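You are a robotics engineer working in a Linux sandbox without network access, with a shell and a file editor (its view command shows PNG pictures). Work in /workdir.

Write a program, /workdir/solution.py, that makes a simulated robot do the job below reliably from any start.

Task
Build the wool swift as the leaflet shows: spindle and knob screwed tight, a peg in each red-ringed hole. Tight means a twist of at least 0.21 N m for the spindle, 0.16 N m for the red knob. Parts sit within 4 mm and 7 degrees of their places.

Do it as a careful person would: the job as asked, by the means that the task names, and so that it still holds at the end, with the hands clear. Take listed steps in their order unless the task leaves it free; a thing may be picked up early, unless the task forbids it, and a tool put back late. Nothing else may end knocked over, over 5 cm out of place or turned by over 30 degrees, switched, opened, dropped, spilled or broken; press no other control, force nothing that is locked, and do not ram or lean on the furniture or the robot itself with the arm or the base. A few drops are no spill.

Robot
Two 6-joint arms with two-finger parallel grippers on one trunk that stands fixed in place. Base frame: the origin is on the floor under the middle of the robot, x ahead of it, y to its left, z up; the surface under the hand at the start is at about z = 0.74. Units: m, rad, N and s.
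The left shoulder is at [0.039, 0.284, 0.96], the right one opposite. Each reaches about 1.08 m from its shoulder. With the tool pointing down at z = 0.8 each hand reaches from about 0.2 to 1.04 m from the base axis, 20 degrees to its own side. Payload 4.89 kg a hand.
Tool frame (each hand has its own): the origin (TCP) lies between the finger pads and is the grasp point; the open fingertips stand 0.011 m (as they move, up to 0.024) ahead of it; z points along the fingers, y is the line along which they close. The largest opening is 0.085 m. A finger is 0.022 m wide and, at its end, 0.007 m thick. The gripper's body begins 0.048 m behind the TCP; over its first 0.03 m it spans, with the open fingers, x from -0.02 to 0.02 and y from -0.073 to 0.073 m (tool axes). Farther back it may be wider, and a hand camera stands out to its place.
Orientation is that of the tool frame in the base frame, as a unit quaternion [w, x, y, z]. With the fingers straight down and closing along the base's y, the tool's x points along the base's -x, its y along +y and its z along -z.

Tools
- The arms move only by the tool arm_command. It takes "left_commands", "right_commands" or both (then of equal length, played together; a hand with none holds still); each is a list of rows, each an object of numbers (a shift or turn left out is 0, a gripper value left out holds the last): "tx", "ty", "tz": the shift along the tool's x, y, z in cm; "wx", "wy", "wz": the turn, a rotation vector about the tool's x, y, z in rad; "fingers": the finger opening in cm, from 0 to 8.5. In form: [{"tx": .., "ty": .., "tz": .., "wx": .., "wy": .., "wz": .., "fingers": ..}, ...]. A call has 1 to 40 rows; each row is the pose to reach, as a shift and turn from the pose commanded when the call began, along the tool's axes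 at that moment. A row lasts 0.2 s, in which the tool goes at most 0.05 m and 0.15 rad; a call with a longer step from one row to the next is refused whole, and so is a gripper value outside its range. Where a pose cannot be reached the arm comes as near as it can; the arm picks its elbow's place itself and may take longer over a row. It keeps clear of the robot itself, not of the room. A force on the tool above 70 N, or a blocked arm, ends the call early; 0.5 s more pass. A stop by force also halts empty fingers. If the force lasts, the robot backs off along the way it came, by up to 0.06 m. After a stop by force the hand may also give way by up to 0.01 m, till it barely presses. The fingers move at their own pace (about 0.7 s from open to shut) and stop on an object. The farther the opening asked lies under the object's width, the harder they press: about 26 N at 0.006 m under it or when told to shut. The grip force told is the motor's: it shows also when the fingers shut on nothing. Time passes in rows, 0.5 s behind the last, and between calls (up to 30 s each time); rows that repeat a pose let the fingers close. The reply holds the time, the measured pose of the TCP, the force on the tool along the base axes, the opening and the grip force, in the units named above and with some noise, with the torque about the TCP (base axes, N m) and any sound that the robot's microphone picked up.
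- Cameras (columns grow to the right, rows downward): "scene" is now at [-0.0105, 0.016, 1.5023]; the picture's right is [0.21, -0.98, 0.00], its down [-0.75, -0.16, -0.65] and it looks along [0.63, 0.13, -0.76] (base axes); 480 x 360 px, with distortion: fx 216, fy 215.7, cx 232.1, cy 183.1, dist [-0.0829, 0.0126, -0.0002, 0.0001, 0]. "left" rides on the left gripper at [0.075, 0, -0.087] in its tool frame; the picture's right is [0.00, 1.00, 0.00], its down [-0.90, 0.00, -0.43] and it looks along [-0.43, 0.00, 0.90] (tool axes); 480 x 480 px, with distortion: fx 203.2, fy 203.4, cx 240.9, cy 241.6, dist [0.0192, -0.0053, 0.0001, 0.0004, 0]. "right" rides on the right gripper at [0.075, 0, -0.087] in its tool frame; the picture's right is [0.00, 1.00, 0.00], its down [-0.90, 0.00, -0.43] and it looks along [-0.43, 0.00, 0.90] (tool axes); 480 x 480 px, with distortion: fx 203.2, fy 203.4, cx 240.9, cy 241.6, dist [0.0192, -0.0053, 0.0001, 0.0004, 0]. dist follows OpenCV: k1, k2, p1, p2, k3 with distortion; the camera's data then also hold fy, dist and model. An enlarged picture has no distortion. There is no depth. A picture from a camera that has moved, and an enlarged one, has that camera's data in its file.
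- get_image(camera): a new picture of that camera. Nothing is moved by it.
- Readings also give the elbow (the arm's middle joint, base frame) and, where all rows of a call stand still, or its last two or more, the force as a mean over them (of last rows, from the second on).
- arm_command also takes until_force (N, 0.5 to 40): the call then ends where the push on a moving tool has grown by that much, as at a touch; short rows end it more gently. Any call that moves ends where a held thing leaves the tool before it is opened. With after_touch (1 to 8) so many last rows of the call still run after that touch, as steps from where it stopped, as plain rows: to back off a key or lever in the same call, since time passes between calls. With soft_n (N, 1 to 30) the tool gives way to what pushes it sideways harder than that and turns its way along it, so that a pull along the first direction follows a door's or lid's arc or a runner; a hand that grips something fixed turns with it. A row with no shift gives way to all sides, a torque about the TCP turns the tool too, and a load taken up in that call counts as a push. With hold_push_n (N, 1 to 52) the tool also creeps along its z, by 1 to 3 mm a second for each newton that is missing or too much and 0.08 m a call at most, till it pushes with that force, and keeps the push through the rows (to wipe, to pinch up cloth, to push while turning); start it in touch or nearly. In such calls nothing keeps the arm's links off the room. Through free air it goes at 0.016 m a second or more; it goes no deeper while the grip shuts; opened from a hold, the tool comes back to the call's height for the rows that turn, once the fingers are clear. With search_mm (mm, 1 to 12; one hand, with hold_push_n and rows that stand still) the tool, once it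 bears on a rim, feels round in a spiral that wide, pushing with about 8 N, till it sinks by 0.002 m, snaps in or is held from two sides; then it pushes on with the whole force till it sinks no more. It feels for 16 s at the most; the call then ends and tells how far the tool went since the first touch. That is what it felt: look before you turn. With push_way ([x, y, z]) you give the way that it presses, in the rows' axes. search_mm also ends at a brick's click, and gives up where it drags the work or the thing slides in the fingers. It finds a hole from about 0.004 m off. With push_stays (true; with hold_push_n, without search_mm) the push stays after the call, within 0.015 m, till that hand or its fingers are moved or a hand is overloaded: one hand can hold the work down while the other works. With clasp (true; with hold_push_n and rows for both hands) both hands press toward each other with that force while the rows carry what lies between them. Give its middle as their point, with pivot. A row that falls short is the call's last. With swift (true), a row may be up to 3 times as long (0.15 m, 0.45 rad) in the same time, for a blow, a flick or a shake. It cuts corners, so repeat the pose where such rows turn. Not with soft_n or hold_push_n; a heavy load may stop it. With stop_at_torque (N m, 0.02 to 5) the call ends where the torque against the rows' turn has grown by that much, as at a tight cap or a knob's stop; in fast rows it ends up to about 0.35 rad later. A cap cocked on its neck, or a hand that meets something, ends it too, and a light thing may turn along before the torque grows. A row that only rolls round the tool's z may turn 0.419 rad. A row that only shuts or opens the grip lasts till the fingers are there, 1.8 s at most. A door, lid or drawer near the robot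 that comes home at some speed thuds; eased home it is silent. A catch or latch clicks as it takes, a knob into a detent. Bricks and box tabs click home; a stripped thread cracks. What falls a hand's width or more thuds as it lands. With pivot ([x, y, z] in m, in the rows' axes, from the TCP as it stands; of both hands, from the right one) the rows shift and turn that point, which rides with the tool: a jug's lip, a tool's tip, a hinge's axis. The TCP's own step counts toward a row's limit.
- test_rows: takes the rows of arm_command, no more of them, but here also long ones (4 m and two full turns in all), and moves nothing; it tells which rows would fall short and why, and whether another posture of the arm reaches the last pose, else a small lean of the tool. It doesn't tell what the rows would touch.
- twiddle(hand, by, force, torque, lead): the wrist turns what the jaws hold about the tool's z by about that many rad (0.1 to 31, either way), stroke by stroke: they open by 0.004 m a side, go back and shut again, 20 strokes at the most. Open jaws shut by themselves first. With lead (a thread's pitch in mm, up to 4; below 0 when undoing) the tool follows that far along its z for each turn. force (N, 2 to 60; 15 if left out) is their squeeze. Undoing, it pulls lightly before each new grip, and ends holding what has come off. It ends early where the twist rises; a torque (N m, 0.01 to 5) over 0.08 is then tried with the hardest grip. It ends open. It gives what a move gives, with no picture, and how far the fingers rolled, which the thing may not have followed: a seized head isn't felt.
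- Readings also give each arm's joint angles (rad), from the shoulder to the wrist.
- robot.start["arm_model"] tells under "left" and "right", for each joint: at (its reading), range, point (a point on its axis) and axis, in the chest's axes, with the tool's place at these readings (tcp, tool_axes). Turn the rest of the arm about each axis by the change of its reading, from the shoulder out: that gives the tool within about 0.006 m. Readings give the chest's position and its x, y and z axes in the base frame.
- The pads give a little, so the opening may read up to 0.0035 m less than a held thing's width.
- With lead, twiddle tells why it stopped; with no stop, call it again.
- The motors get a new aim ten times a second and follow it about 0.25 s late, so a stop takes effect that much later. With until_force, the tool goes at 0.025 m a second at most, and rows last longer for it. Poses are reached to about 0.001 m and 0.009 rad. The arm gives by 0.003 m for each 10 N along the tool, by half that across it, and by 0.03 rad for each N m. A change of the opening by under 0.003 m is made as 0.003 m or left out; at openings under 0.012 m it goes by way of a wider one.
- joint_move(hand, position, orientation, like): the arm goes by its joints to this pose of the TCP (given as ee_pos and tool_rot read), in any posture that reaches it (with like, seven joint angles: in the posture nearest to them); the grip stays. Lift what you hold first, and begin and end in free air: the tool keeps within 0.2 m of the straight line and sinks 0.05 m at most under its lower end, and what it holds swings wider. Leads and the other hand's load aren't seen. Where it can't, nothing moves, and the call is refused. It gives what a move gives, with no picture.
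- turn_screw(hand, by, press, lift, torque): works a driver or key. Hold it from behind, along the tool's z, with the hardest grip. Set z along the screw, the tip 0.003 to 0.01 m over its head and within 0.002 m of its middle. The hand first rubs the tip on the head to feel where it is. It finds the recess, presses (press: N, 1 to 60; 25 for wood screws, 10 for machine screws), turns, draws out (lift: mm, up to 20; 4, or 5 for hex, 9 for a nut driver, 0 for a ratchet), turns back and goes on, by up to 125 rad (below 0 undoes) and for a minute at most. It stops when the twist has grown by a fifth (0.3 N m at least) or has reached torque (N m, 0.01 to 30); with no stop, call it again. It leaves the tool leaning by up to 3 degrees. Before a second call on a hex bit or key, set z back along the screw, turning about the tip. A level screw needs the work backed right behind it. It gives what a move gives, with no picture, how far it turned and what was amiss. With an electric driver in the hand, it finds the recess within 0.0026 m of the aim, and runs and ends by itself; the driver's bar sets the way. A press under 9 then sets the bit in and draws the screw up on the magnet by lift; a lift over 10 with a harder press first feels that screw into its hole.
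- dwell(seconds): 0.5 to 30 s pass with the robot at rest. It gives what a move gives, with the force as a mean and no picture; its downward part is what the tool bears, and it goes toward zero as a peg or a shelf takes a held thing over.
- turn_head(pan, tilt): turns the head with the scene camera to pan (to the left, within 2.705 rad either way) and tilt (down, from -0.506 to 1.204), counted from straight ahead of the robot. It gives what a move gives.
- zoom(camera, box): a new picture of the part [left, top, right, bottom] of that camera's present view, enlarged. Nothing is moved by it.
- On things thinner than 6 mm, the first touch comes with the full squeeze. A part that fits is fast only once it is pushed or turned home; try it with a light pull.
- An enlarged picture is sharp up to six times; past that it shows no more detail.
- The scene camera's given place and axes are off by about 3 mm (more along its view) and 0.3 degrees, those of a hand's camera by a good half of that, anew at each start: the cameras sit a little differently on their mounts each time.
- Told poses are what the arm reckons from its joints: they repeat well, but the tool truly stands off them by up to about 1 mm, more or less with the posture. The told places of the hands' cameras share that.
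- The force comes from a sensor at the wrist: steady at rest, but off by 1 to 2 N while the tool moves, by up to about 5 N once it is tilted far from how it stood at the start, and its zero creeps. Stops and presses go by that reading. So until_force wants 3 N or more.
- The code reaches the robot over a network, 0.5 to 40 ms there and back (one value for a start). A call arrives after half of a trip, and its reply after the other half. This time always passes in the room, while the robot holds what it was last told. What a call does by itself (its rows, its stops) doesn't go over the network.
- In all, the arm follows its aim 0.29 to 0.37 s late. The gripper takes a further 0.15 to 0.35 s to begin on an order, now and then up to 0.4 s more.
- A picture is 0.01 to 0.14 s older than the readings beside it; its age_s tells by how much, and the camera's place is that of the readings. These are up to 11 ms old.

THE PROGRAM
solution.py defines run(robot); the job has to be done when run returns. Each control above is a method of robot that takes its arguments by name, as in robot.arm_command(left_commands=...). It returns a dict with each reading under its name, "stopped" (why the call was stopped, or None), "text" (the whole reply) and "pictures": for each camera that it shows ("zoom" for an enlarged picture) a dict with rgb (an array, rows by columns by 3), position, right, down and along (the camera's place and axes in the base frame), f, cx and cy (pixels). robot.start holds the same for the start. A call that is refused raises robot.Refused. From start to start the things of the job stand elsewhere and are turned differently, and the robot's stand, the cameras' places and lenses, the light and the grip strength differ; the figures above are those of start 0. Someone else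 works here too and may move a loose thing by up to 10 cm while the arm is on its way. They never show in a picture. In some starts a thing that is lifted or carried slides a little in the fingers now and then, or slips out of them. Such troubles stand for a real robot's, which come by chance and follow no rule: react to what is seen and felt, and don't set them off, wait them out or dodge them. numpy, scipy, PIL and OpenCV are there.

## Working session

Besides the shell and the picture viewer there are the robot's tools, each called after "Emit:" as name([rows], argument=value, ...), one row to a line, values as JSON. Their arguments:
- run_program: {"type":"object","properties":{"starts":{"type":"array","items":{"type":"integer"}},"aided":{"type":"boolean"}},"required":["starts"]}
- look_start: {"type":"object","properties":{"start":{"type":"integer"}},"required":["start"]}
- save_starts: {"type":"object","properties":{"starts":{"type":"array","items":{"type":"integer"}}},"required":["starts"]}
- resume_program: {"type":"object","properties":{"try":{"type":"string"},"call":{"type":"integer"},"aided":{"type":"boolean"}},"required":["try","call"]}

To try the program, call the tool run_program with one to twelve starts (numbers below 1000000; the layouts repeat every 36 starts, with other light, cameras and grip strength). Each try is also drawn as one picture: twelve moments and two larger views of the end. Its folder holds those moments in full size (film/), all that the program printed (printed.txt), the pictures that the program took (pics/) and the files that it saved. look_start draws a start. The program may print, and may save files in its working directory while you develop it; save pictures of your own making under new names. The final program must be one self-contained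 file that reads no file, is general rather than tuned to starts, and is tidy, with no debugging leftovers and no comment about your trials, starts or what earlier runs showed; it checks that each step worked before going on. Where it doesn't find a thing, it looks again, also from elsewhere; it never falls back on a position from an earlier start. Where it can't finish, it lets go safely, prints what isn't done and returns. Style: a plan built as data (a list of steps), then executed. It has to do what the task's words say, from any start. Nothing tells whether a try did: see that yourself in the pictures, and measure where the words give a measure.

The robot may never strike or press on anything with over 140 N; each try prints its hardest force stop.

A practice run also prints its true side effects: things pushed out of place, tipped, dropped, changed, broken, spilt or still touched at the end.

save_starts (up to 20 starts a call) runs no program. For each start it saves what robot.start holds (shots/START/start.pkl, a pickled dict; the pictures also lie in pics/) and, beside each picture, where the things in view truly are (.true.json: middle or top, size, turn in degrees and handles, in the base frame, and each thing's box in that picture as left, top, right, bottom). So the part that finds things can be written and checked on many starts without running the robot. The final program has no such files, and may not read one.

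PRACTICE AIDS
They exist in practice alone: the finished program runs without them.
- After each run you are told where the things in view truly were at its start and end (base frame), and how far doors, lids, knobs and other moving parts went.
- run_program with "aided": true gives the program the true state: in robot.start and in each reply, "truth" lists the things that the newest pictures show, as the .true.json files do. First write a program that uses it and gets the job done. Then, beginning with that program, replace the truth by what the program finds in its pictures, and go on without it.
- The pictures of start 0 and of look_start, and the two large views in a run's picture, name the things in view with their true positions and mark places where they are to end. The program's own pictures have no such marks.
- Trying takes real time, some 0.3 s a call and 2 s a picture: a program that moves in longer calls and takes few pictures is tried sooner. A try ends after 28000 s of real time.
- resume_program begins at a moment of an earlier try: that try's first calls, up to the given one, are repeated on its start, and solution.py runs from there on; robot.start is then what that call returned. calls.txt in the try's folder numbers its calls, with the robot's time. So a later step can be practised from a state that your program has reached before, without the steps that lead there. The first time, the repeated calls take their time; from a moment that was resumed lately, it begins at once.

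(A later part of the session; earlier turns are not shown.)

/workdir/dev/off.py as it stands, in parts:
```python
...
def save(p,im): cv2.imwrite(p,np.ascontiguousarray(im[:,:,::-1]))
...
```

Emit:
run_program(starts=[109,111,112,113,114,115,116,117,118,121,122,123])

```text
start 109: the program ran to its end; ended at 1229 s after 360 calls; force stops 0; side effects: none; picture: runs/060_start109/film.png
truly, at the start (base frame, m): lower foot middle [0.813, 0.265, 0.753], turned -166.0 degrees; upper foot middle [0.719, 0.091, 0.753], turned -34.0 degrees; wooden spacer middle [0.669, -0.144, 0.775], turned -90.0 degrees; bearing ring middle [0.638, -0.082, 0.768], turned -90.0 degrees; dark arm middle [0.878, 0.43, 0.749], turned 9.0 degrees; pale arm middle [0.822, 0.638, 0.749], turned 5.0 degrees; brass collar middle [0.589, -0.145, 0.768], turned -90.0 degrees; peg middle [0.848, -0.081, 0.798], turned -90.0 degrees; peg middle [0.849, -0.141, 0.798], turned -90.0 degrees; peg middle [0.793, -0.081, 0.798], turned -90.0 degrees; peg middle [0.794, -0.141, 0.798], turned -90.0 degrees; spindle middle [0.842, -0.254, 0.753], turned -178.0 degrees; red knob middle [0.734, -0.146, 0.776], turned -90.0 degrees; parts board middle [0.713, -0.112, 0.752], turned -90.0 degrees
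truly, at the end (base frame, m): lower foot middle [0.512, 0.135, 0.753], turned 120.0 degrees; upper foot middle [0.512, 0.136, 0.753], turned 30.0 degrees; wooden spacer middle [0.512, 0.135, 0.791], turned -82.0 degrees; bearing ring middle [0.512, 0.135, 0.806], turned -81.0 degrees; dark arm middle [0.512, 0.135, 0.82], turned -15.0 degrees; pale arm middle [0.512, 0.135, 0.82], turned 75.0 degrees; brass collar middle [0.512, 0.135, 0.833], turned -49.0 degrees; peg middle [0.473, -0.01, 0.863], turned -74.0 degrees; peg middle [0.55, 0.28, 0.863], turned -60.0 degrees; peg middle [0.367, 0.174, 0.863], turned -59.0 degrees; peg middle [0.657, 0.097, 0.863], turned -60.0 degrees; spindle middle [0.512, 0.135, 0.798], turned -163.0 degrees; red knob middle [0.512, 0.135, 0.852], turned -125.0 degrees; sieve plate middle [0.66, -0.83, 0.752], turned -90.0 degrees; lavender basket middle [0.72, -0.745, 0.775], turned -90.0 degrees
Done: find the parts.
Done: lay the lower foot, notch up.
Done: check the cameras.
Trouble: the upper foot is not seen where it was expected.
Looking for the upper foot.
Done: lay the upper foot across it.
Done: stand the spindle in the feet.
Done: screw the spindle tight.
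Done: slide on the wooden spacer.
Done: slide on the bearing ring.
Done: slide on the dark arm, notch up.
Done: lay the pale arm across it.
Done: slide on the brass collar.
Done: set the red knob on the spindle.
Done: keep the arms off the feet's ends.
Done: screw the knob tight.
Done: set the arms between the feet.
Done: put in peg 1.
Done: put in peg 2.
Done: put in peg 3.
Done: put in peg 4.
Done: check the arms' angle.
Done: move the hands clear.

start 111: the program ran to its end; ended at 1239 s after 404 calls; force stops 0; side effects: none; picture: runs/060_start111/film.png
truly, at the start (base frame, m): lower foot middle [0.867, 0.168, 0.753], turned -114.0 degrees; upper foot middle [0.64, 0.024, 0.753], turned 79.0 degrees; wooden spacer middle [0.7, -0.226, 0.775], turned -88.0 degrees; bearing ring middle [0.668, -0.165, 0.768], turned -88.0 degrees; dark arm middle [0.833, 0.44, 0.749], turned -177.0 degrees; pale arm middle [0.621, 0.642, 0.749], turned -46.0 degrees; brass collar middle [0.62, -0.228, 0.768], turned -88.0 degrees; peg middle [0.878, -0.159, 0.798], turned -88.0 degrees; peg middle [0.88, -0.219, 0.798], turned -88.0 degrees; peg middle [0.823, -0.161, 0.798], turned -88.0 degrees; peg middle [0.825, -0.221, 0.798], turned -88.0 degrees; spindle middle [0.897, -0.031, 0.753], turned 103.0 degrees; red knob middle [0.765, -0.227, 0.776], turned -88.0 degrees; parts board middle [0.744, -0.193, 0.752], turned -88.0 degrees
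truly, at the end (base frame, m): lower foot middle [0.521, 0.106, 0.753], turned 89.0 degrees; upper foot middle [0.521, 0.106, 0.753], turned -1.0 degrees; bearing ring middle [0.521, 0.107, 0.806], turned -65.0 degrees; dark arm middle [0.522, 0.106, 0.82], turned 135.0 degrees; pale arm middle [0.521, 0.106, 0.82], turned 45.0 degrees; brass collar middle [0.521, 0.106, 0.833], turned -34.0 degrees; peg middle [0.415, 0.001, 0.863], turned -60.0 degrees; peg middle [0.628, 0.212, 0.863], turned -60.0 degrees; peg middle [0.416, 0.213, 0.863], turned -59.0 degrees; peg middle [0.627, 0.0, 0.863], turned -47.0 degrees; spindle middle [0.521, 0.106, 0.798], turned 146.0 degrees; red knob middle [0.521, 0.106, 0.852], turned -56.0 degrees; lavender basket middle [0.67, -0.795, 0.775], turned -90.0 degrees; sieve plate middle [0.61, -0.88, 0.752], turned -90.0 degrees
Done: find the parts.
Done: lay the lower foot, notch up.
Done: check the cameras.
Trouble: the upper foot is not seen where it was expected.
Looking for the upper foot.
Done: lay the upper foot across it.
Done: stand the spindle in the feet.
Done: screw the spindle tight.
Done: slide on the wooden spacer.
Done: slide on the bearing ring.
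Done: slide on the dark arm, notch up.
Done: lay the pale arm across it.
Trouble: the right arm was stopped on its way: stopped in row 7 (right hand): the held thing left the tool; the commanded pose is now the measured one.
Looking for the collar.
Done: slide on the brass collar.
Done: set the red knob on the spindle.
Done: keep the arms off the feet's ends.
Done: screw the knob tight.
Done: set the arms between the feet.
Done: put in peg 1.
Done: put in peg 2.
Done: put in peg 3.
Done: put in peg 4.
Done: check the arms' angle.
Done: move the hands clear.

start 112: the program ran to its end; ended at 1160 s after 374 calls; force stops 0; side effects: none; picture: runs/060_start112/film.png
truly, at the start (base frame, m): lower foot middle [0.877, 0.241, 0.753], turned 4.0 degrees; upper foot middle [0.79, 0.097, 0.753], turned -180.0 degrees; wooden spacer middle [0.605, -0.204, 0.775], turned -96.0 degrees; bearing ring middle [0.581, -0.139, 0.768], turned -96.0 degrees; dark arm middle [0.804, 0.368, 0.749], turned -12.0 degrees; pale arm middle [0.755, 0.572, 0.749], turned -17.0 degrees; brass collar middle [0.525, -0.196, 0.768], turned -96.0 degrees; peg middle [0.79, -0.161, 0.798], turned -96.0 degrees; peg middle [0.784, -0.22, 0.798], turned -96.0 degrees; peg middle [0.736, -0.155, 0.798], turned -96.0 degrees; peg middle [0.73, -0.215, 0.798], turned -96.0 degrees; spindle middle [0.552, 0.122, 0.753], turned 122.0 degrees; red knob middle [0.669, -0.214, 0.776], turned -96.0 degrees; parts board middle [0.653, -0.177, 0.752], turned -96.0 degrees
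truly, at the end (base frame, m): lower foot middle [0.463, 0.187, 0.753], turned -167.0 degrees; upper foot middle [0.463, 0.187, 0.753], turned 104.0 degrees; wooden spacer middle [0.464, 0.187, 0.791], turned -103.0 degrees; bearing ring middle [0.463, 0.187, 0.806], turned -94.0 degrees; dark arm middle [0.463, 0.187, 0.82], turned 59.0 degrees; pale arm middle [0.463, 0.187, 0.82], turned -31.0 degrees; brass collar middle [0.463, 0.187, 0.833], turned -45.0 degrees; peg middle [0.335, 0.263, 0.863], turned -47.0 degrees; peg middle [0.592, 0.11, 0.863], turned -76.0 degrees; peg middle [0.541, 0.315, 0.863], turned -62.0 degrees; peg middle [0.386, 0.058, 0.863], turned -62.0 degrees; spindle middle [0.463, 0.187, 0.798], turned 99.0 degrees; red knob middle [0.463, 0.187, 0.852], turned -103.0 degrees; lavender basket middle [0.67, -0.795, 0.775], turned -90.0 degrees; sieve plate middle [0.61, -0.88, 0.752], turned -90.0 degrees
Done: find the parts.
Done: lay the lower foot, notch up.
Done: check the cameras.
Done: lay the upper foot across it.
Done: stand the spindle in the feet.
Done: screw the spindle tight.
Done: slide on the wooden spacer.
Done: slide on the bearing ring.
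Done: slide on the dark arm, notch up.
Done: lay the pale arm across it.
Done: slide on the brass collar.
Done: set the red knob on the spindle.
Done: keep the arms off the feet's ends.
Done: screw the knob tight.
Done: set the arms between the feet.
Done: put in peg 1.
Done: put in peg 2.
Done: put in peg 3.
Done: put in peg 4.
Done: check the arms' angle.
Done: move the hands clear.

start 113: the program ran to its end; ended at 1078 s after 342 calls; force stops 0; side effects: none; picture: runs/060_start113/film.png
truly, at the start (base frame, m): lower foot middle [0.776, 0.185, 0.753], turned 79.0 degrees; upper foot middle [0.71, -0.039, 0.753], turned 157.0 degrees; wooden spacer middle [0.778, -0.26, 0.775], turned -92.0 degrees; bearing ring middle [0.75, -0.197, 0.768], turned -92.0 degrees; dark arm middle [0.821, 0.414, 0.749], turned 6.0 degrees; pale arm middle [0.807, 0.643, 0.749], turned -156.0 degrees; brass collar middle [0.698, -0.257, 0.768], turned -92.0 degrees; peg middle [0.96, -0.204, 0.798], turned -92.0 degrees; peg middle [0.958, -0.264, 0.798], turned -92.0 degrees; peg middle [0.905, -0.202, 0.798], turned -92.0 degrees; peg middle [0.903, -0.262, 0.798], turned -92.0 degrees; spindle middle [0.564, -0.202, 0.752], turned -130.0 degrees; red knob middle [0.843, -0.265, 0.776], turned -92.0 degrees; parts board middle [0.824, -0.23, 0.752], turned -92.0 degrees
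truly, at the end (base frame, m): lower foot middle [0.531, 0.111, 0.753], turned -1.0 degrees; upper foot middle [0.531, 0.111, 0.753], turned 90.0 degrees; wooden spacer middle [0.531, 0.111, 0.791], turned -112.0 degrees; bearing ring middle [0.532, 0.111, 0.806], turned -85.0 degrees; dark arm middle [0.531, 0.111, 0.82], turned 45.0 degrees; pale arm middle [0.531, 0.111, 0.82], turned 135.0 degrees; brass collar middle [0.531, 0.111, 0.833], turned -59.0 degrees; peg middle [0.638, 0.006, 0.864], turned -74.0 degrees; peg middle [0.424, 0.217, 0.863], turned -58.0 degrees; peg middle [0.425, 0.005, 0.863], turned -75.0 degrees; peg middle [0.638, 0.217, 0.863], turned -61.0 degrees; spindle middle [0.531, 0.111, 0.798], turned -164.0 degrees; red knob middle [0.531, 0.111, 0.852], turned -113.0 degrees
Done: find the parts.
Done: lay the lower foot, notch up.
Done: check the cameras.
Done: lay the upper foot across it.
Done: stand the spindle in the feet.
Done: screw the spindle tight.
Done: slide on the wooden spacer.
Done: slide on the bearing ring.
Done: slide on the dark arm, notch up.
Done: lay the pale arm across it.
Done: slide on the brass collar.
Done: set the red knob on the spindle.
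Done: keep the arms off the feet's ends.
Done: screw the knob tight.
Done: set the arms between the feet.
Done: put in peg 1.
Done: put in peg 2.
Done: put in peg 3.
Done: put in peg 4.
Done: check the arms' angle.
Done: move the hands clear.

start 114: the program ran to its end; ended at 1179 s after 367 calls; force stops 0; side effects: none; picture: runs/060_start114/film.png
truly, at the start (base frame, m): lower foot middle [0.868, 0.255, 0.753], turned 106.0 degrees; upper foot middle [0.657, 0.075, 0.753], turned 119.0 degrees; wooden spacer middle [0.715, -0.187, 0.775], turned -95.0 degrees; bearing ring middle [0.69, -0.123, 0.768], turned -95.0 degrees; dark arm middle [0.84, 0.489, 0.749], turned -2.0 degrees; pale arm middle [0.829, 0.622, 0.749], turned 5.0 degrees; brass collar middle [0.635, -0.181, 0.768], turned -95.0 degrees; peg middle [0.899, -0.14, 0.798], turned -95.0 degrees; peg middle [0.894, -0.2, 0.798], turned -95.0 degrees; peg middle [0.844, -0.135, 0.798], turned -95.0 degrees; peg middle [0.84, -0.195, 0.798], turned -95.0 degrees; spindle middle [0.89, 0.026, 0.753], turned 53.0 degrees; red knob middle [0.779, -0.195, 0.776], turned -95.0 degrees; parts board middle [0.762, -0.159, 0.752], turned -95.0 degrees
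truly, at the end (base frame, m): lower foot middle [0.516, 0.096, 0.753], turned -60.0 degrees; upper foot middle [0.516, 0.096, 0.753], turned -150.0 degrees; wooden spacer middle [0.516, 0.096, 0.791], turned -85.0 degrees; bearing ring middle [0.516, 0.097, 0.806], turned -75.0 degrees; dark arm middle [0.516, 0.096, 0.82], turned -16.0 degrees; pale arm middle [0.516, 0.096, 0.82], turned -107.0 degrees; brass collar middle [0.516, 0.096, 0.833], turned -61.0 degrees; peg middle [0.473, -0.048, 0.863], turned -77.0 degrees; peg middle [0.559, 0.239, 0.864], turned -62.0 degrees; peg middle [0.372, 0.137, 0.863], turned -60.0 degrees; peg middle [0.661, 0.055, 0.863], turned -61.0 degrees; spindle middle [0.516, 0.096, 0.798], turned -154.0 degrees; red knob middle [0.516, 0.096, 0.852], turned -85.0 degrees; sieve plate middle [0.66, -0.83, 0.752], turned -90.0 degrees; lavender basket middle [0.72, -0.745, 0.775], turned -90.0 degrees
Done: find the parts.
Trouble: the lower foot is not seen where it was expected.
Looking for the lower foot.
Done: lay the lower foot, notch up.
Done: check the cameras.
Done: lay the upper foot across it.
Done: stand the spindle in the feet.
Done: screw the spindle tight.
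Done: slide on the wooden spacer.
Done: slide on the bearing ring.
Done: slide on the dark arm, notch up.
Done: lay the pale arm across it.
Done: slide on the brass collar.
Done: set the red knob on the spindle.
Done: keep the arms off the feet's ends.
Done: screw the knob tight.
Done: set the arms between the feet.
Done: put in peg 1.
Done: put in peg 2.
Done: put in peg 3.
Done: put in peg 4.
Done: check the arms' angle.
Done: move the hands clear.

start 115: the program ran to its end; ended at 1127 s after 356 calls; force stops 0; side effects: none; picture: runs/060_start115/film.png
truly, at the start (base frame, m): lower foot middle [0.814, 0.372, 0.753], turned 3.0 degrees; upper foot middle [0.643, 0.097, 0.753], turned -72.0 degrees; wooden spacer middle [0.734, -0.195, 0.775], turned -99.0 degrees; bearing ring middle [0.713, -0.129, 0.768], turned -99.0 degrees; dark arm middle [0.758, 0.466, 0.749], turned -2.0 degrees; pale arm middle [0.892, 0.582, 0.749], turned 0.0 degrees; brass collar middle [0.654, -0.182, 0.768], turned -99.0 degrees; peg middle [0.921, -0.161, 0.798], turned -99.0 degrees; peg middle [0.912, -0.22, 0.798], turned -99.0 degrees; peg middle [0.867, -0.153, 0.798], turned -99.0 degrees; peg middle [0.857, -0.212, 0.798], turned -99.0 degrees; spindle middle [0.884, 0.163, 0.753], turned 37.0 degrees; red knob middle [0.797, -0.208, 0.776], turned -99.0 degrees; parts board middle [0.783, -0.17, 0.752], turned -99.0 degrees
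truly, at the end (base frame, m): lower foot middle [0.559, 0.113, 0.753], turned -75.0 degrees; upper foot middle [0.56, 0.114, 0.753], turned 15.0 degrees; wooden spacer middle [0.559, 0.113, 0.791], turned -87.0 degrees; bearing ring middle [0.56, 0.114, 0.806], turned -86.0 degrees; dark arm middle [0.559, 0.113, 0.82], turned -30.0 degrees; pale arm middle [0.559, 0.113, 0.82], turned 60.0 degrees; brass collar middle [0.559, 0.113, 0.833], turned -60.0 degrees; peg middle [0.483, -0.016, 0.863], turned -75.0 degrees; peg middle [0.635, 0.242, 0.864], turned -76.0 degrees; peg middle [0.429, 0.188, 0.863], turned -60.0 degrees; peg middle [0.689, 0.038, 0.863], turned -75.0 degrees; spindle middle [0.559, 0.113, 0.798], turned 142.0 degrees; red knob middle [0.559, 0.113, 0.852], turned -87.0 degrees
Done: find the parts.
Done: lay the lower foot, notch up.
Done: check the cameras.
Done: lay the upper foot across it.
Done: stand the spindle in the feet.
Done: screw the spindle tight.
Done: slide on the wooden spacer.
Done: slide on the bearing ring.
Done: slide on the dark arm, notch up.
Done: lay the pale arm across it.
Done: slide on the brass collar.
Done: set the red knob on the spindle.
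Done: keep the arms off the feet's ends.
Done: screw the knob tight.
Done: set the arms between the feet.
Done: put in peg 1.
Done: put in peg 2.
Done: put in peg 3.
Done: put in peg 4.
Done: check the arms' angle.
Done: move the hands clear.

start 116: the program ran to its end; ended at 1227 s after 400 calls; force stops 0; side effects: none; picture: runs/060_start116/film.png
truly, at the start (base frame, m): lower foot middle [0.836, 0.094, 0.753], turned 12.0 degrees; upper foot middle [0.589, 0.195, 0.753], turned 98.0 degrees; wooden spacer middle [0.624, -0.157, 0.775], turned -93.0 degrees; bearing ring middle [0.597, -0.094, 0.768], turned -93.0 degrees; dark arm middle [0.805, 0.625, 0.749], turned 66.0 degrees; pale arm middle [0.617, 0.384, 0.749], turned -179.0 degrees; brass collar middle [0.544, -0.153, 0.768], turned -93.0 degrees; peg middle [0.807, -0.105, 0.798], turned -93.0 degrees; peg middle [0.804, -0.165, 0.798], turned -93.0 degrees; peg middle [0.752, -0.102, 0.798], turned -93.0 degrees; peg middle [0.749, -0.162, 0.798], turned -93.0 degrees; spindle middle [0.599, -0.204, 0.752], turned -144.0 degrees; red knob middle [0.689, -0.163, 0.776], turned -93.0 degrees; parts board middle [0.67, -0.127, 0.752], turned -93.0 degrees
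truly, at the end (base frame, m): lower foot middle [0.443, 0.13, 0.753], turned -62.0 degrees; upper foot middle [0.443, 0.13, 0.753], turned -151.0 degrees; wooden spacer middle [0.443, 0.13, 0.791], turned -102.0 degrees; bearing ring middle [0.443, 0.131, 0.806], turned -108.0 degrees; dark arm middle [0.443, 0.13, 0.82], turned -17.0 degrees; pale arm middle [0.443, 0.13, 0.82], turned -107.0 degrees; brass collar middle [0.443, 0.13, 0.833], turned -62.0 degrees; peg middle [0.399, -0.014, 0.863], turned -77.0 degrees; peg middle [0.486, 0.273, 0.864], turned -62.0 degrees; peg middle [0.299, 0.173, 0.863], turned -46.0 degrees; peg middle [0.586, 0.088, 0.863], turned -62.0 degrees; spindle middle [0.443, 0.13, 0.798], turned 109.0 degrees; red knob middle [0.443, 0.13, 0.852], turned -103.0 degrees; lavender basket middle [0.62, -0.795, 0.775], turned -90.0 degrees; sieve plate middle [0.56, -0.88, 0.752], turned -90.0 degrees; onion dome middle [0.715, -0.795, 0.775], turned -90.0 degrees
Done: find the parts.
Done: lay the lower foot, notch up.
Done: check the cameras.
Done: lay the upper foot across it.
Done: stand the spindle in the feet.
Done: screw the spindle tight.
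Done: slide on the wooden spacer.
Done: slide on the bearing ring.
Done: slide on the dark arm, notch up.
Done: lay the pale arm across it.
Done: slide on the brass collar.
Done: set the red knob on the spindle.
Done: keep the arms off the feet's ends.
Done: screw the knob tight.
Done: set the arms between the feet.
Done: put in peg 1.
Done: put in peg 2.
Done: put in peg 3.
Done: put in peg 4.
Done: check the arms' angle.
Done: move the hands clear.

start 117: the program ran to its end; ended at 1275 s after 402 calls; force stops 0; side effects: none; picture: runs/060_start117/film.png
truly, at the start (base frame, m): lower foot middle [0.727, 0.202, 0.753], turned 155.0 degrees; upper foot middle [0.715, 0.079, 0.753], turned 0.0 degrees; wooden spacer middle [0.66, -0.208, 0.775], turned -111.0 degrees; bearing ring middle [0.654, -0.14, 0.768], turned -111.0 degrees; dark arm middle [0.744, 0.386, 0.749], turned -2.0 degrees; pale arm middle [0.768, 0.554, 0.749], turned 146.0 degrees; brass collar middle [0.585, -0.179, 0.768], turned -111.0 degrees; peg middle [0.85, -0.216, 0.798], turned -111.0 degrees; peg middle [0.828, -0.271, 0.798], turned -111.0 degrees; peg middle [0.799, -0.196, 0.798], turned -111.0 degrees; peg middle [0.777, -0.252, 0.798], turned -111.0 degrees; spindle middle [0.713, -0.397, 0.753], turned -171.0 degrees; red knob middle [0.719, -0.235, 0.776], turned -111.0 degrees; parts board middle [0.713, -0.195, 0.752], turned -111.0 degrees
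truly, at the end (base frame, m): lower foot middle [0.5, 0.13, 0.753], turned 89.0 degrees; upper foot middle [0.5, 0.13, 0.753], turned -1.0 degrees; wooden spacer middle [0.5, 0.129, 0.791], turned -101.0 degrees; bearing ring middle [0.499, 0.13, 0.806], turned -113.0 degrees; dark arm middle [0.5, 0.129, 0.82], turned -46.0 degrees; pale arm middle [0.5, 0.129, 0.82], turned -136.0 degrees; brass collar middle [0.5, 0.129, 0.833], turned -75.0 degrees; peg middle [0.607, 0.235, 0.863], turned -90.0 degrees; peg middle [0.393, 0.024, 0.863], turned -88.0 degrees; peg middle [0.605, 0.022, 0.863], turned -105.0 degrees; peg middle [0.395, 0.236, 0.863], turned -60.0 degrees; spindle middle [0.5, 0.13, 0.798], turned -145.0 degrees; red knob middle [0.5, 0.13, 0.852], turned -117.0 degrees; lavender basket middle [0.62, -0.895, 0.775], turned -90.0 degrees
Done: find the parts.
Done: lay the lower foot, notch up.
Done: check the cameras.
Trouble: the upper foot is not seen where it was expected.
Looking for the upper foot.
Done: lay the upper foot across it.
Done: stand the spindle in the feet.
Done: screw the spindle tight.
Trouble: the spacer does not go in.
Trouble: there is no room to set the spacer down.
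Done: slide on the wooden spacer.
Done: slide on the bearing ring.
Done: slide on the dark arm, notch up.
Done: lay the pale arm across it.
Done: slide on the brass collar.
Done: set the red knob on the spindle.
Done: keep the arms off the feet's ends.
Done: screw the knob tight.
Done: set the arms between the feet.
Done: put in peg 1.
Done: put in peg 2.
Done: put in peg 3.
Done: put in peg 4.
Done: check the arms' angle.
Done: move the hands clear.

start 118: the program ran to its end; ended at 1217 s after 386 calls; force stops 0; side effects: none; picture: runs/060_start118/film.png
truly, at the start (base frame, m): lower foot middle [0.819, 0.309, 0.753], turned 12.0 degrees; upper foot middle [0.894, 0.098, 0.753], turned -96.0 degrees; wooden spacer middle [0.659, -0.198, 0.775], turned -83.0 degrees; bearing ring middle [0.622, -0.14, 0.768], turned -83.0 degrees; dark arm middle [0.782, 0.468, 0.749], turned 9.0 degrees; pale arm middle [0.785, 0.605, 0.749], turned 6.0 degrees; brass collar middle [0.58, -0.207, 0.768], turned -83.0 degrees; peg middle [0.831, -0.115, 0.798], turned -83.0 degrees; peg middle [0.838, -0.175, 0.798], turned -83.0 degrees; peg middle [0.776, -0.122, 0.798], turned -83.0 degrees; peg middle [0.783, -0.181, 0.798], turned -83.0 degrees; spindle middle [0.935, -0.263, 0.753], turned 89.0 degrees; red knob middle [0.724, -0.193, 0.776], turned -83.0 degrees; parts board middle [0.7, -0.161, 0.752], turned -83.0 degrees
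truly, at the end (base frame, m): lower foot middle [0.609, 0.095, 0.753], turned -1.0 degrees; upper foot middle [0.609, 0.095, 0.753], turned 89.0 degrees; wooden spacer middle [0.609, 0.095, 0.791], turned -96.0 degrees; bearing ring middle [0.608, 0.095, 0.806], turned -76.0 degrees; dark arm middle [0.609, 0.095, 0.82], turned 44.0 degrees; pale arm middle [0.609, 0.095, 0.82], turned -46.0 degrees; brass collar middle [0.609, 0.095, 0.833], turned -47.0 degrees; peg middle [0.713, -0.013, 0.863], turned -77.0 degrees; peg middle [0.505, 0.203, 0.863], turned -47.0 degrees; peg middle [0.5, -0.009, 0.863], turned -61.0 degrees; peg middle [0.717, 0.199, 0.863], turned -45.0 degrees; spindle middle [0.609, 0.095, 0.798], turned 161.0 degrees; red knob middle [0.609, 0.095, 0.852], turned -98.0 degrees; sieve plate middle [0.66, -0.83, 0.752], turned -90.0 degrees; lavender basket middle [0.72, -0.745, 0.775], turned -90.0 degrees
Done: find the parts.
Done: lay the lower foot, notch up.
Trouble: too few good pictures to check the camera's mount.
Done: check the cameras.
Done: lay the upper foot across it.
Done: stand the spindle in the feet.
Done: screw the spindle tight.
Done: slide on the wooden spacer.
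Done: slide on the bearing ring.
Done: slide on the dark arm, notch up.
Done: lay the pale arm across it.
Done: slide on the brass collar.
Done: set the red knob on the spindle.
Done: keep the arms off the feet's ends.
Done: screw the knob tight.
Done: set the arms between the feet.
Done: put in peg 1.
Done: put in peg 2.
Done: put in peg 3.
Done: put in peg 4.
Done: check the arms' angle.
Done: move the hands clear.

start 121: the program ran to its end; ended at 1094 s after 351 calls; force stops 0; side effects: none; picture: runs/060_start121/film.png
truly, at the start (base frame, m): lower foot middle [0.786, 0.278, 0.753], turned 151.0 degrees; upper foot middle [0.691, 0.044, 0.753], turned -8.0 degrees; wooden spacer middle [0.657, -0.129, 0.775], turned -95.0 degrees; bearing ring middle [0.633, -0.065, 0.768], turned -95.0 degrees; dark arm middle [0.64, 0.54, 0.749], turned -178.0 degrees; pale arm middle [0.747, 0.452, 0.749], turned 176.0 degrees; brass collar middle [0.578, -0.122, 0.768], turned -95.0 degrees; peg middle [0.842, -0.084, 0.798], turned -95.0 degrees; peg middle [0.837, -0.144, 0.798], turned -95.0 degrees; peg middle [0.788, -0.079, 0.798], turned -95.0 degrees; peg middle [0.782, -0.139, 0.798], turned -95.0 degrees; spindle middle [0.569, 0.202, 0.753], turned -54.0 degrees; red knob middle [0.722, -0.138, 0.776], turned -95.0 degrees; parts board middle [0.705, -0.102, 0.752], turned -95.0 degrees
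truly, at the end (base frame, m): lower foot middle [0.443, 0.096, 0.753], turned -136.0 degrees; upper foot middle [0.443, 0.096, 0.753], turned -46.0 degrees; wooden spacer middle [0.443, 0.096, 0.791], turned -91.0 degrees; bearing ring middle [0.443, 0.095, 0.806], turned -118.0 degrees; dark arm middle [0.443, 0.096, 0.82], turned 89.0 degrees; pale arm middle [0.443, 0.096, 0.82], turned 179.0 degrees; brass collar middle [0.443, 0.096, 0.833], turned -76.0 degrees; peg middle [0.293, 0.098, 0.863], turned -61.0 degrees; peg middle [0.593, 0.093, 0.863], turned -75.0 degrees; peg middle [0.446, 0.246, 0.863], turned -77.0 degrees; peg middle [0.44, -0.054, 0.863], turned -61.0 degrees; spindle middle [0.443, 0.096, 0.798], turned 141.0 degrees; red knob middle [0.443, 0.096, 0.852], turned -110.0 degrees; sieve plate middle [0.61, -0.78, 0.752], turned -90.0 degrees; lavender basket middle [0.67, -0.695, 0.775], turned -90.0 degrees; spirit burner middle [0.615, -0.865, 0.762], turned -90.0 degrees
Done: find the parts.
Done: lay the lower foot, notch up.
Done: check the cameras.
Done: lay the upper foot across it.
Done: stand the spindle in the feet.
Done: screw the spindle tight.
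Done: slide on the wooden spacer.
Done: slide on the bearing ring.
Done: slide on the dark arm, notch up.
Done: lay the pale arm across it.
Done: slide on the brass collar.
Done: set the red knob on the spindle.
Done: keep the arms off the feet's ends.
Done: screw the knob tight.
Done: set the arms between the feet.
Done: put in peg 1.
Done: put in peg 2.
Done: put in peg 3.
Done: put in peg 4.
Done: check the arms' angle.
Done: move the hands clear.

start 122: the program ran to its end; ended at 1077 s after 372 calls; force stops 0; side effects: none; picture: runs/060_start122/film.png
truly, at the start (base frame, m): lower foot middle [0.717, 0.261, 0.753], turned 166.0 degrees; upper foot middle [0.648, 0.108, 0.753], turned -172.0 degrees; wooden spacer middle [0.672, -0.23, 0.775], turned -83.0 degrees; bearing ring middle [0.635, -0.172, 0.768], turned -83.0 degrees; dark arm middle [0.746, 0.629, 0.749], turned -159.0 degrees; pale arm middle [0.781, 0.368, 0.749], turned -5.0 degrees; brass collar middle [0.593, -0.239, 0.768], turned -83.0 degrees; peg middle [0.844, -0.147, 0.798], turned -83.0 degrees; peg middle [0.851, -0.207, 0.798], turned -83.0 degrees; peg middle [0.789, -0.153, 0.798], turned -83.0 degrees; peg middle [0.796, -0.213, 0.798], turned -83.0 degrees; spindle middle [0.425, -0.016, 0.753], turned 94.0 degrees; red knob middle [0.737, -0.225, 0.776], turned -83.0 degrees; parts board middle [0.713, -0.193, 0.752], turned -83.0 degrees
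truly, at the end (base frame, m): lower foot middle [0.484, 0.17, 0.753], turned -166.0 degrees; upper foot middle [0.484, 0.17, 0.753], turned 105.0 degrees; wooden spacer middle [0.484, 0.17, 0.791], turned -98.0 degrees; bearing ring middle [0.483, 0.17, 0.806], turned -72.0 degrees; dark arm middle [0.484, 0.17, 0.82], turned -120.0 degrees; pale arm middle [0.484, 0.17, 0.82], turned -30.0 degrees; brass collar middle [0.484, 0.17, 0.833], turned -51.0 degrees; peg middle [0.354, 0.244, 0.864], turned -45.0 degrees; peg middle [0.614, 0.095, 0.863], turned -61.0 degrees; peg middle [0.558, 0.3, 0.863], turned -45.0 degrees; peg middle [0.41, 0.039, 0.863], turned -44.0 degrees; spindle middle [0.484, 0.17, 0.798], turned 128.0 degrees; red knob middle [0.484, 0.17, 0.852], turned -100.0 degrees; lavender basket middle [0.62, -0.795, 0.775], turned -90.0 degrees; sieve plate middle [0.56, -0.88, 0.752], turned -90.0 degrees; onion dome middle [0.715, -0.795, 0.775], turned -90.0 degrees
Done: find the parts.
Done: lay the lower foot, notch up.
Done: check the cameras.
Done: lay the upper foot across it.
Done: stand the spindle in the feet.
Done: screw the spindle tight.
Done: slide on the wooden spacer.
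Done: slide on the bearing ring.
Done: slide on the dark arm, notch up.
Done: lay the pale arm across it.
Done: slide on the brass collar.
Done: set the red knob on the spindle.
Done: keep the arms off the feet's ends.
Done: screw the knob tight.
Done: set the arms between the feet.
Done: put in peg 1.
Done: put in peg 2.
Done: put in peg 3.
Done: put in peg 4.
Done: check the arms' angle.
Done: move the hands clear.

start 123: the program ran to its end; ended at 1180 s after 352 calls; force stops 0; side effects: none; picture: runs/060_start123/film.png
truly, at the start (base frame, m): lower foot middle [0.864, 0.263, 0.753], turned 139.0 degrees; upper foot middle [0.652, 0.064, 0.753], turned 155.0 degrees; wooden spacer middle [0.716, -0.145, 0.775], turned -90.0 degrees; bearing ring middle [0.686, -0.083, 0.768], turned -90.0 degrees; dark arm middle [0.859, 0.479, 0.749], turned 1.0 degrees; pale arm middle [0.831, 0.628, 0.749], turned -16.0 degrees; brass collar middle [0.636, -0.145, 0.768], turned -90.0 degrees; peg middle [0.896, -0.083, 0.798], turned -90.0 degrees; peg middle [0.896, -0.143, 0.798], turned -90.0 degrees; peg middle [0.841, -0.083, 0.798], turned -90.0 degrees; peg middle [0.841, -0.143, 0.798], turned -90.0 degrees; spindle middle [0.827, -0.246, 0.753], turned -36.0 degrees; red knob middle [0.781, -0.148, 0.776], turned -90.0 degrees; parts board middle [0.761, -0.113, 0.752], turned -90.0 degrees
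truly, at the end (base frame, m): lower foot middle [0.497, 0.152, 0.753], turned 43.0 degrees; upper foot middle [0.497, 0.153, 0.753], turned 133.0 degrees; bearing ring middle [0.497, 0.152, 0.806], turned -99.0 degrees; dark arm middle [0.497, 0.152, 0.82], turned -91.0 degrees; pale arm middle [0.497, 0.152, 0.82], turned -1.0 degrees; brass collar middle [0.497, 0.153, 0.833], turned -46.0 degrees; peg middle [0.647, 0.151, 0.863], turned -75.0 degrees; peg middle [0.347, 0.154, 0.863], turned -45.0 degrees; peg middle [0.495, 0.002, 0.863], turned -76.0 degrees; peg middle [0.498, 0.302, 0.863], turned -46.0 degrees; red knob middle [0.497, 0.152, 0.852], turned -71.0 degrees; sieve plate middle [0.66, -0.83, 0.752], turned -90.0 degrees; lavender basket middle [0.72, -0.745, 0.775], turned -90.0 degrees
Done: find the parts.
Done: lay the lower foot, notch up.
Done: check the cameras.
Done: lay the upper foot across it.
Done: stand the spindle in the feet.
Done: screw the spindle tight.
Done: slide on the wooden spacer.
Done: slide on the bearing ring.
Done: slide on the dark arm, notch up.
Done: lay the pale arm across it.
Done: slide on the brass collar.
Done: set the red knob on the spindle.
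Done: keep the arms off the feet's ends.
Done: screw the knob tight.
Done: set the arms between the feet.
Done: put in peg 1.
Done: put in peg 2.
Done: put in peg 3.
Done: put in peg 4.
Done: check the arms' angle.
Done: move the hands clear.
```

```bash
cd /workdir && python3 - <<'EOF'
import glob
from PIL import Image,ImageDraw
runs=[109,111,112,113,114,115,116,117,118,121,122,123]
M=Image.new('RGB',(4*360,3*300))
for k,r in enumerate(runs):
    im=Image.open(sorted(glob.glob(f'/workdir/runs/060_start{r}/film/*.png'))[-1]).convert('RGB'); w,h=im.size
    im=im.crop((int(w*.3),int(h*.27),int(w*.75),int(h*.87))).resize((360,300),Image.LANCZOS); ImageDraw.Draw(im).text((4,4),str(r),fill=(255,0,0)); M.paste(im,((k%4)*360,(k//4)*300))
M.save('/tmp/e.png')
EOF
head -3 runs/060_start117/calls.txt | cut -c1-200; awk '$1>=140 && $1<=215 {print $1,$2,$3,$4,$5,$6,$7,$8}' runs/060_start117/calls.txt | cut -c1-60 | paste - - - | cut -c1-190
```

```text
1 3.8 s arm_command
2 7.3 s arm_command
3 7.4 s zoom
140 515.7 s zoom    	141 517.9 s arm_command    	142 517.9 s zoom    
143 519.5 s arm_command    	144 521.1 s arm_command    	145 522.6 s arm_command    
146 530.8 s arm_command    	147 535.5 s arm_command    	148 536.6 s arm_command    
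149 541.4 s arm_command    	150 542.5 s arm_command    	151 547.2 s arm_command    
152 548.4 s arm_command    	153 552.7 s arm_command    	154 552.7 s zoom    
155 554.4 s arm_command    	156 555.9 s arm_command    	157 557.4 s arm_command    
158 560.3 s arm_command    	159 565.0 s arm_command    	160 571.2 s arm_command    
161 576.0 s arm_command    	162 577.1 s arm_command    	163 581.8 s arm_command    
164 583.0 s arm_command    	165 587.7 s arm_command    	166 588.9 s arm_command    
167 593.2 s arm_command    	168 593.2 s zoom    	169 594.8 s arm_command    
170 596.4 s arm_command    	171 597.9 s arm_command    	172 600.8 s arm_command    
173 605.5 s arm_command    	174 611.7 s arm_command    	175 616.4 s arm_command    
176 617.6 s arm_command    	177 622.3 s arm_command    	178 623.4 s arm_command    
179 628.1 s arm_command    	180 629.3 s arm_command    	181 633.6 s arm_command    
182 635.1 s arm_command    	183 644.9 s arm_command    	184 646.2 s arm_command    
185 648.9 s arm_command    	186 650.6 s arm_command    	187 657.2 s arm_command    
188 661.8 s arm_command    	189 661.9 s zoom    	190 661.9 s zoom    
191 666.3 s arm_command    	192 666.3 s zoom    	193 666.3 s zoom    
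194 670.8 s arm_command    	195 670.9 s zoom    	196 672.9 s arm_command    
197 672.9 s zoom    	198 675.2 s arm_command    	199 678.8 s arm_command    
200 678.8 s zoom    	201 681.4 s arm_command    	202 683.7 s arm_command    
203 683.7 s zoom    	204 686.0 s arm_command    	205 688.1 s arm_command    
206 692.4 s arm_command    	207 692.4 s zoom    	208 694.0 s arm_command    
209 695.5 s arm_command    	210 697.0 s arm_command    	211 703.5 s arm_command    
212 704.9 s arm_command    	213 707.2 s arm_command    	214 707.2 s zoom    
215 711.4 s arm_command    		
```

View /tmp/e.png

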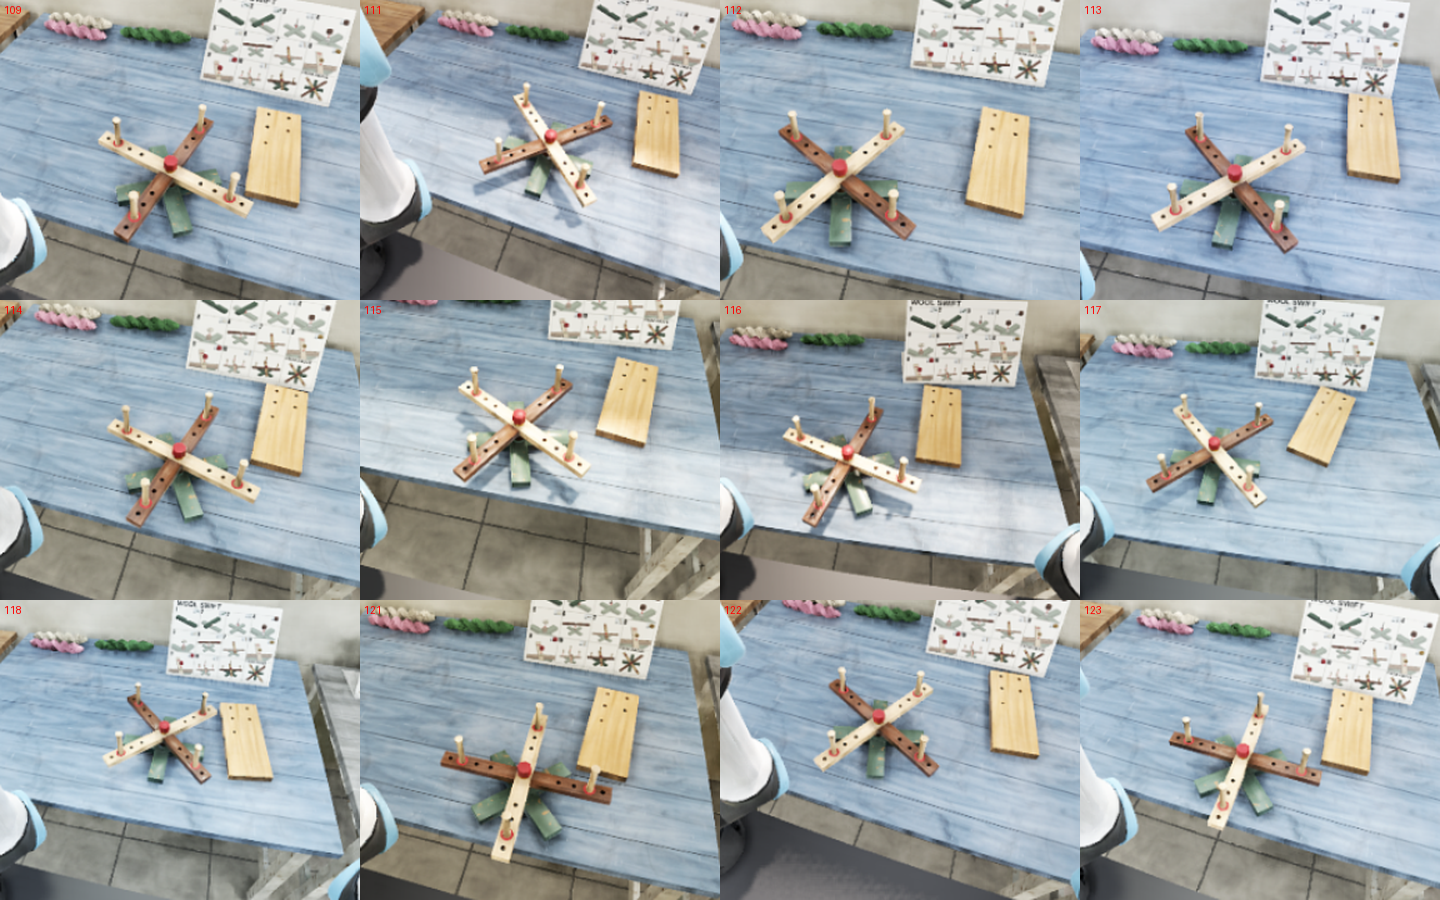

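```bash
cd /workdir && ls runs/060_start117/pics/*.png | sed -n 36,62p | xargs -n1 basename | paste -s; cat dev/mont.py; grep -n zoom runs/060_start117/calls.txt | awk '{print NR": "$1}' | sed -n 34,56p | paste -s
```

```text
114_zoom.png	122_zoom.png	125_zoom.png	134_zoom.png	148_zoom.png	164_zoom.png	168_zoom.png	172_zoom.png	174_zoom.png	187_zoom.png	202_zoom.png	226_zoom.png	227_zoom.png	229_zoom.png	230_zoom.png	232_zoom.png	234_zoom.png	237_zoom.png	240_zoom.png	244_zoom.png	252_zoom.png	254_zoom.png	257_zoom.png	261_zoom.png	272_zoom.png	274_zoom.png	277_zoom.png
import sys
from PIL import Image, ImageDraw
def mont(files,out,cols=3,scale=1.0,label=True):
    ims=[Image.open(f).convert('RGB') for f in files]
    w=int(max(i.width for i in ims)*scale);h=int(max(i.height for i in ims)*scale)
    rows=(len(ims)+cols-1)//cols
    M=Image.new('RGB',(w*cols,h*rows))
    for k,(i,f) in enumerate(zip(ims,files)):
        i=i.resize((int(i.width*scale),int(i.height*scale)),Image.LANCZOS)
        if label:
            d=ImageDraw.Draw(i); t='/'.join(f.split('/')[-3:]); d.rectangle([0,0,6*len(t),11],fill=(0,0,0)); d.text((1,0),t,fill=(255,255,0))
        M.paste(i,((k%cols)*w,(k//cols)*h))
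    M.save(out)
if __name__=='__main__':
    mont(sys.argv[4:],sys.argv[1],int(sys.argv[2]),float(sys.argv[3]))
34: 97:97	35: 100:100	36: 107:107	37: 118:118	38: 133:133	39: 136:136	40: 140:140	41: 142:142	42: 154:154	43: 168:168	44: 189:189	45: 190:190	46: 192:192	47: 193:193	48: 195:195	49: 197:197	50: 200:200	51: 203:203	52: 207:207	53: 214:214	54: 216:216	55: 219:219	56: 223:223
```

```bash
cd /workdir && cd runs/060_start117/pics && python3 /workdir/dev/mont.py /tmp/m.png 3 0.85 172_zoom.png 174_zoom.png 187_zoom.png 202_zoom.png 234_zoom.png 244_zoom.png
```

```text
(no output)
```

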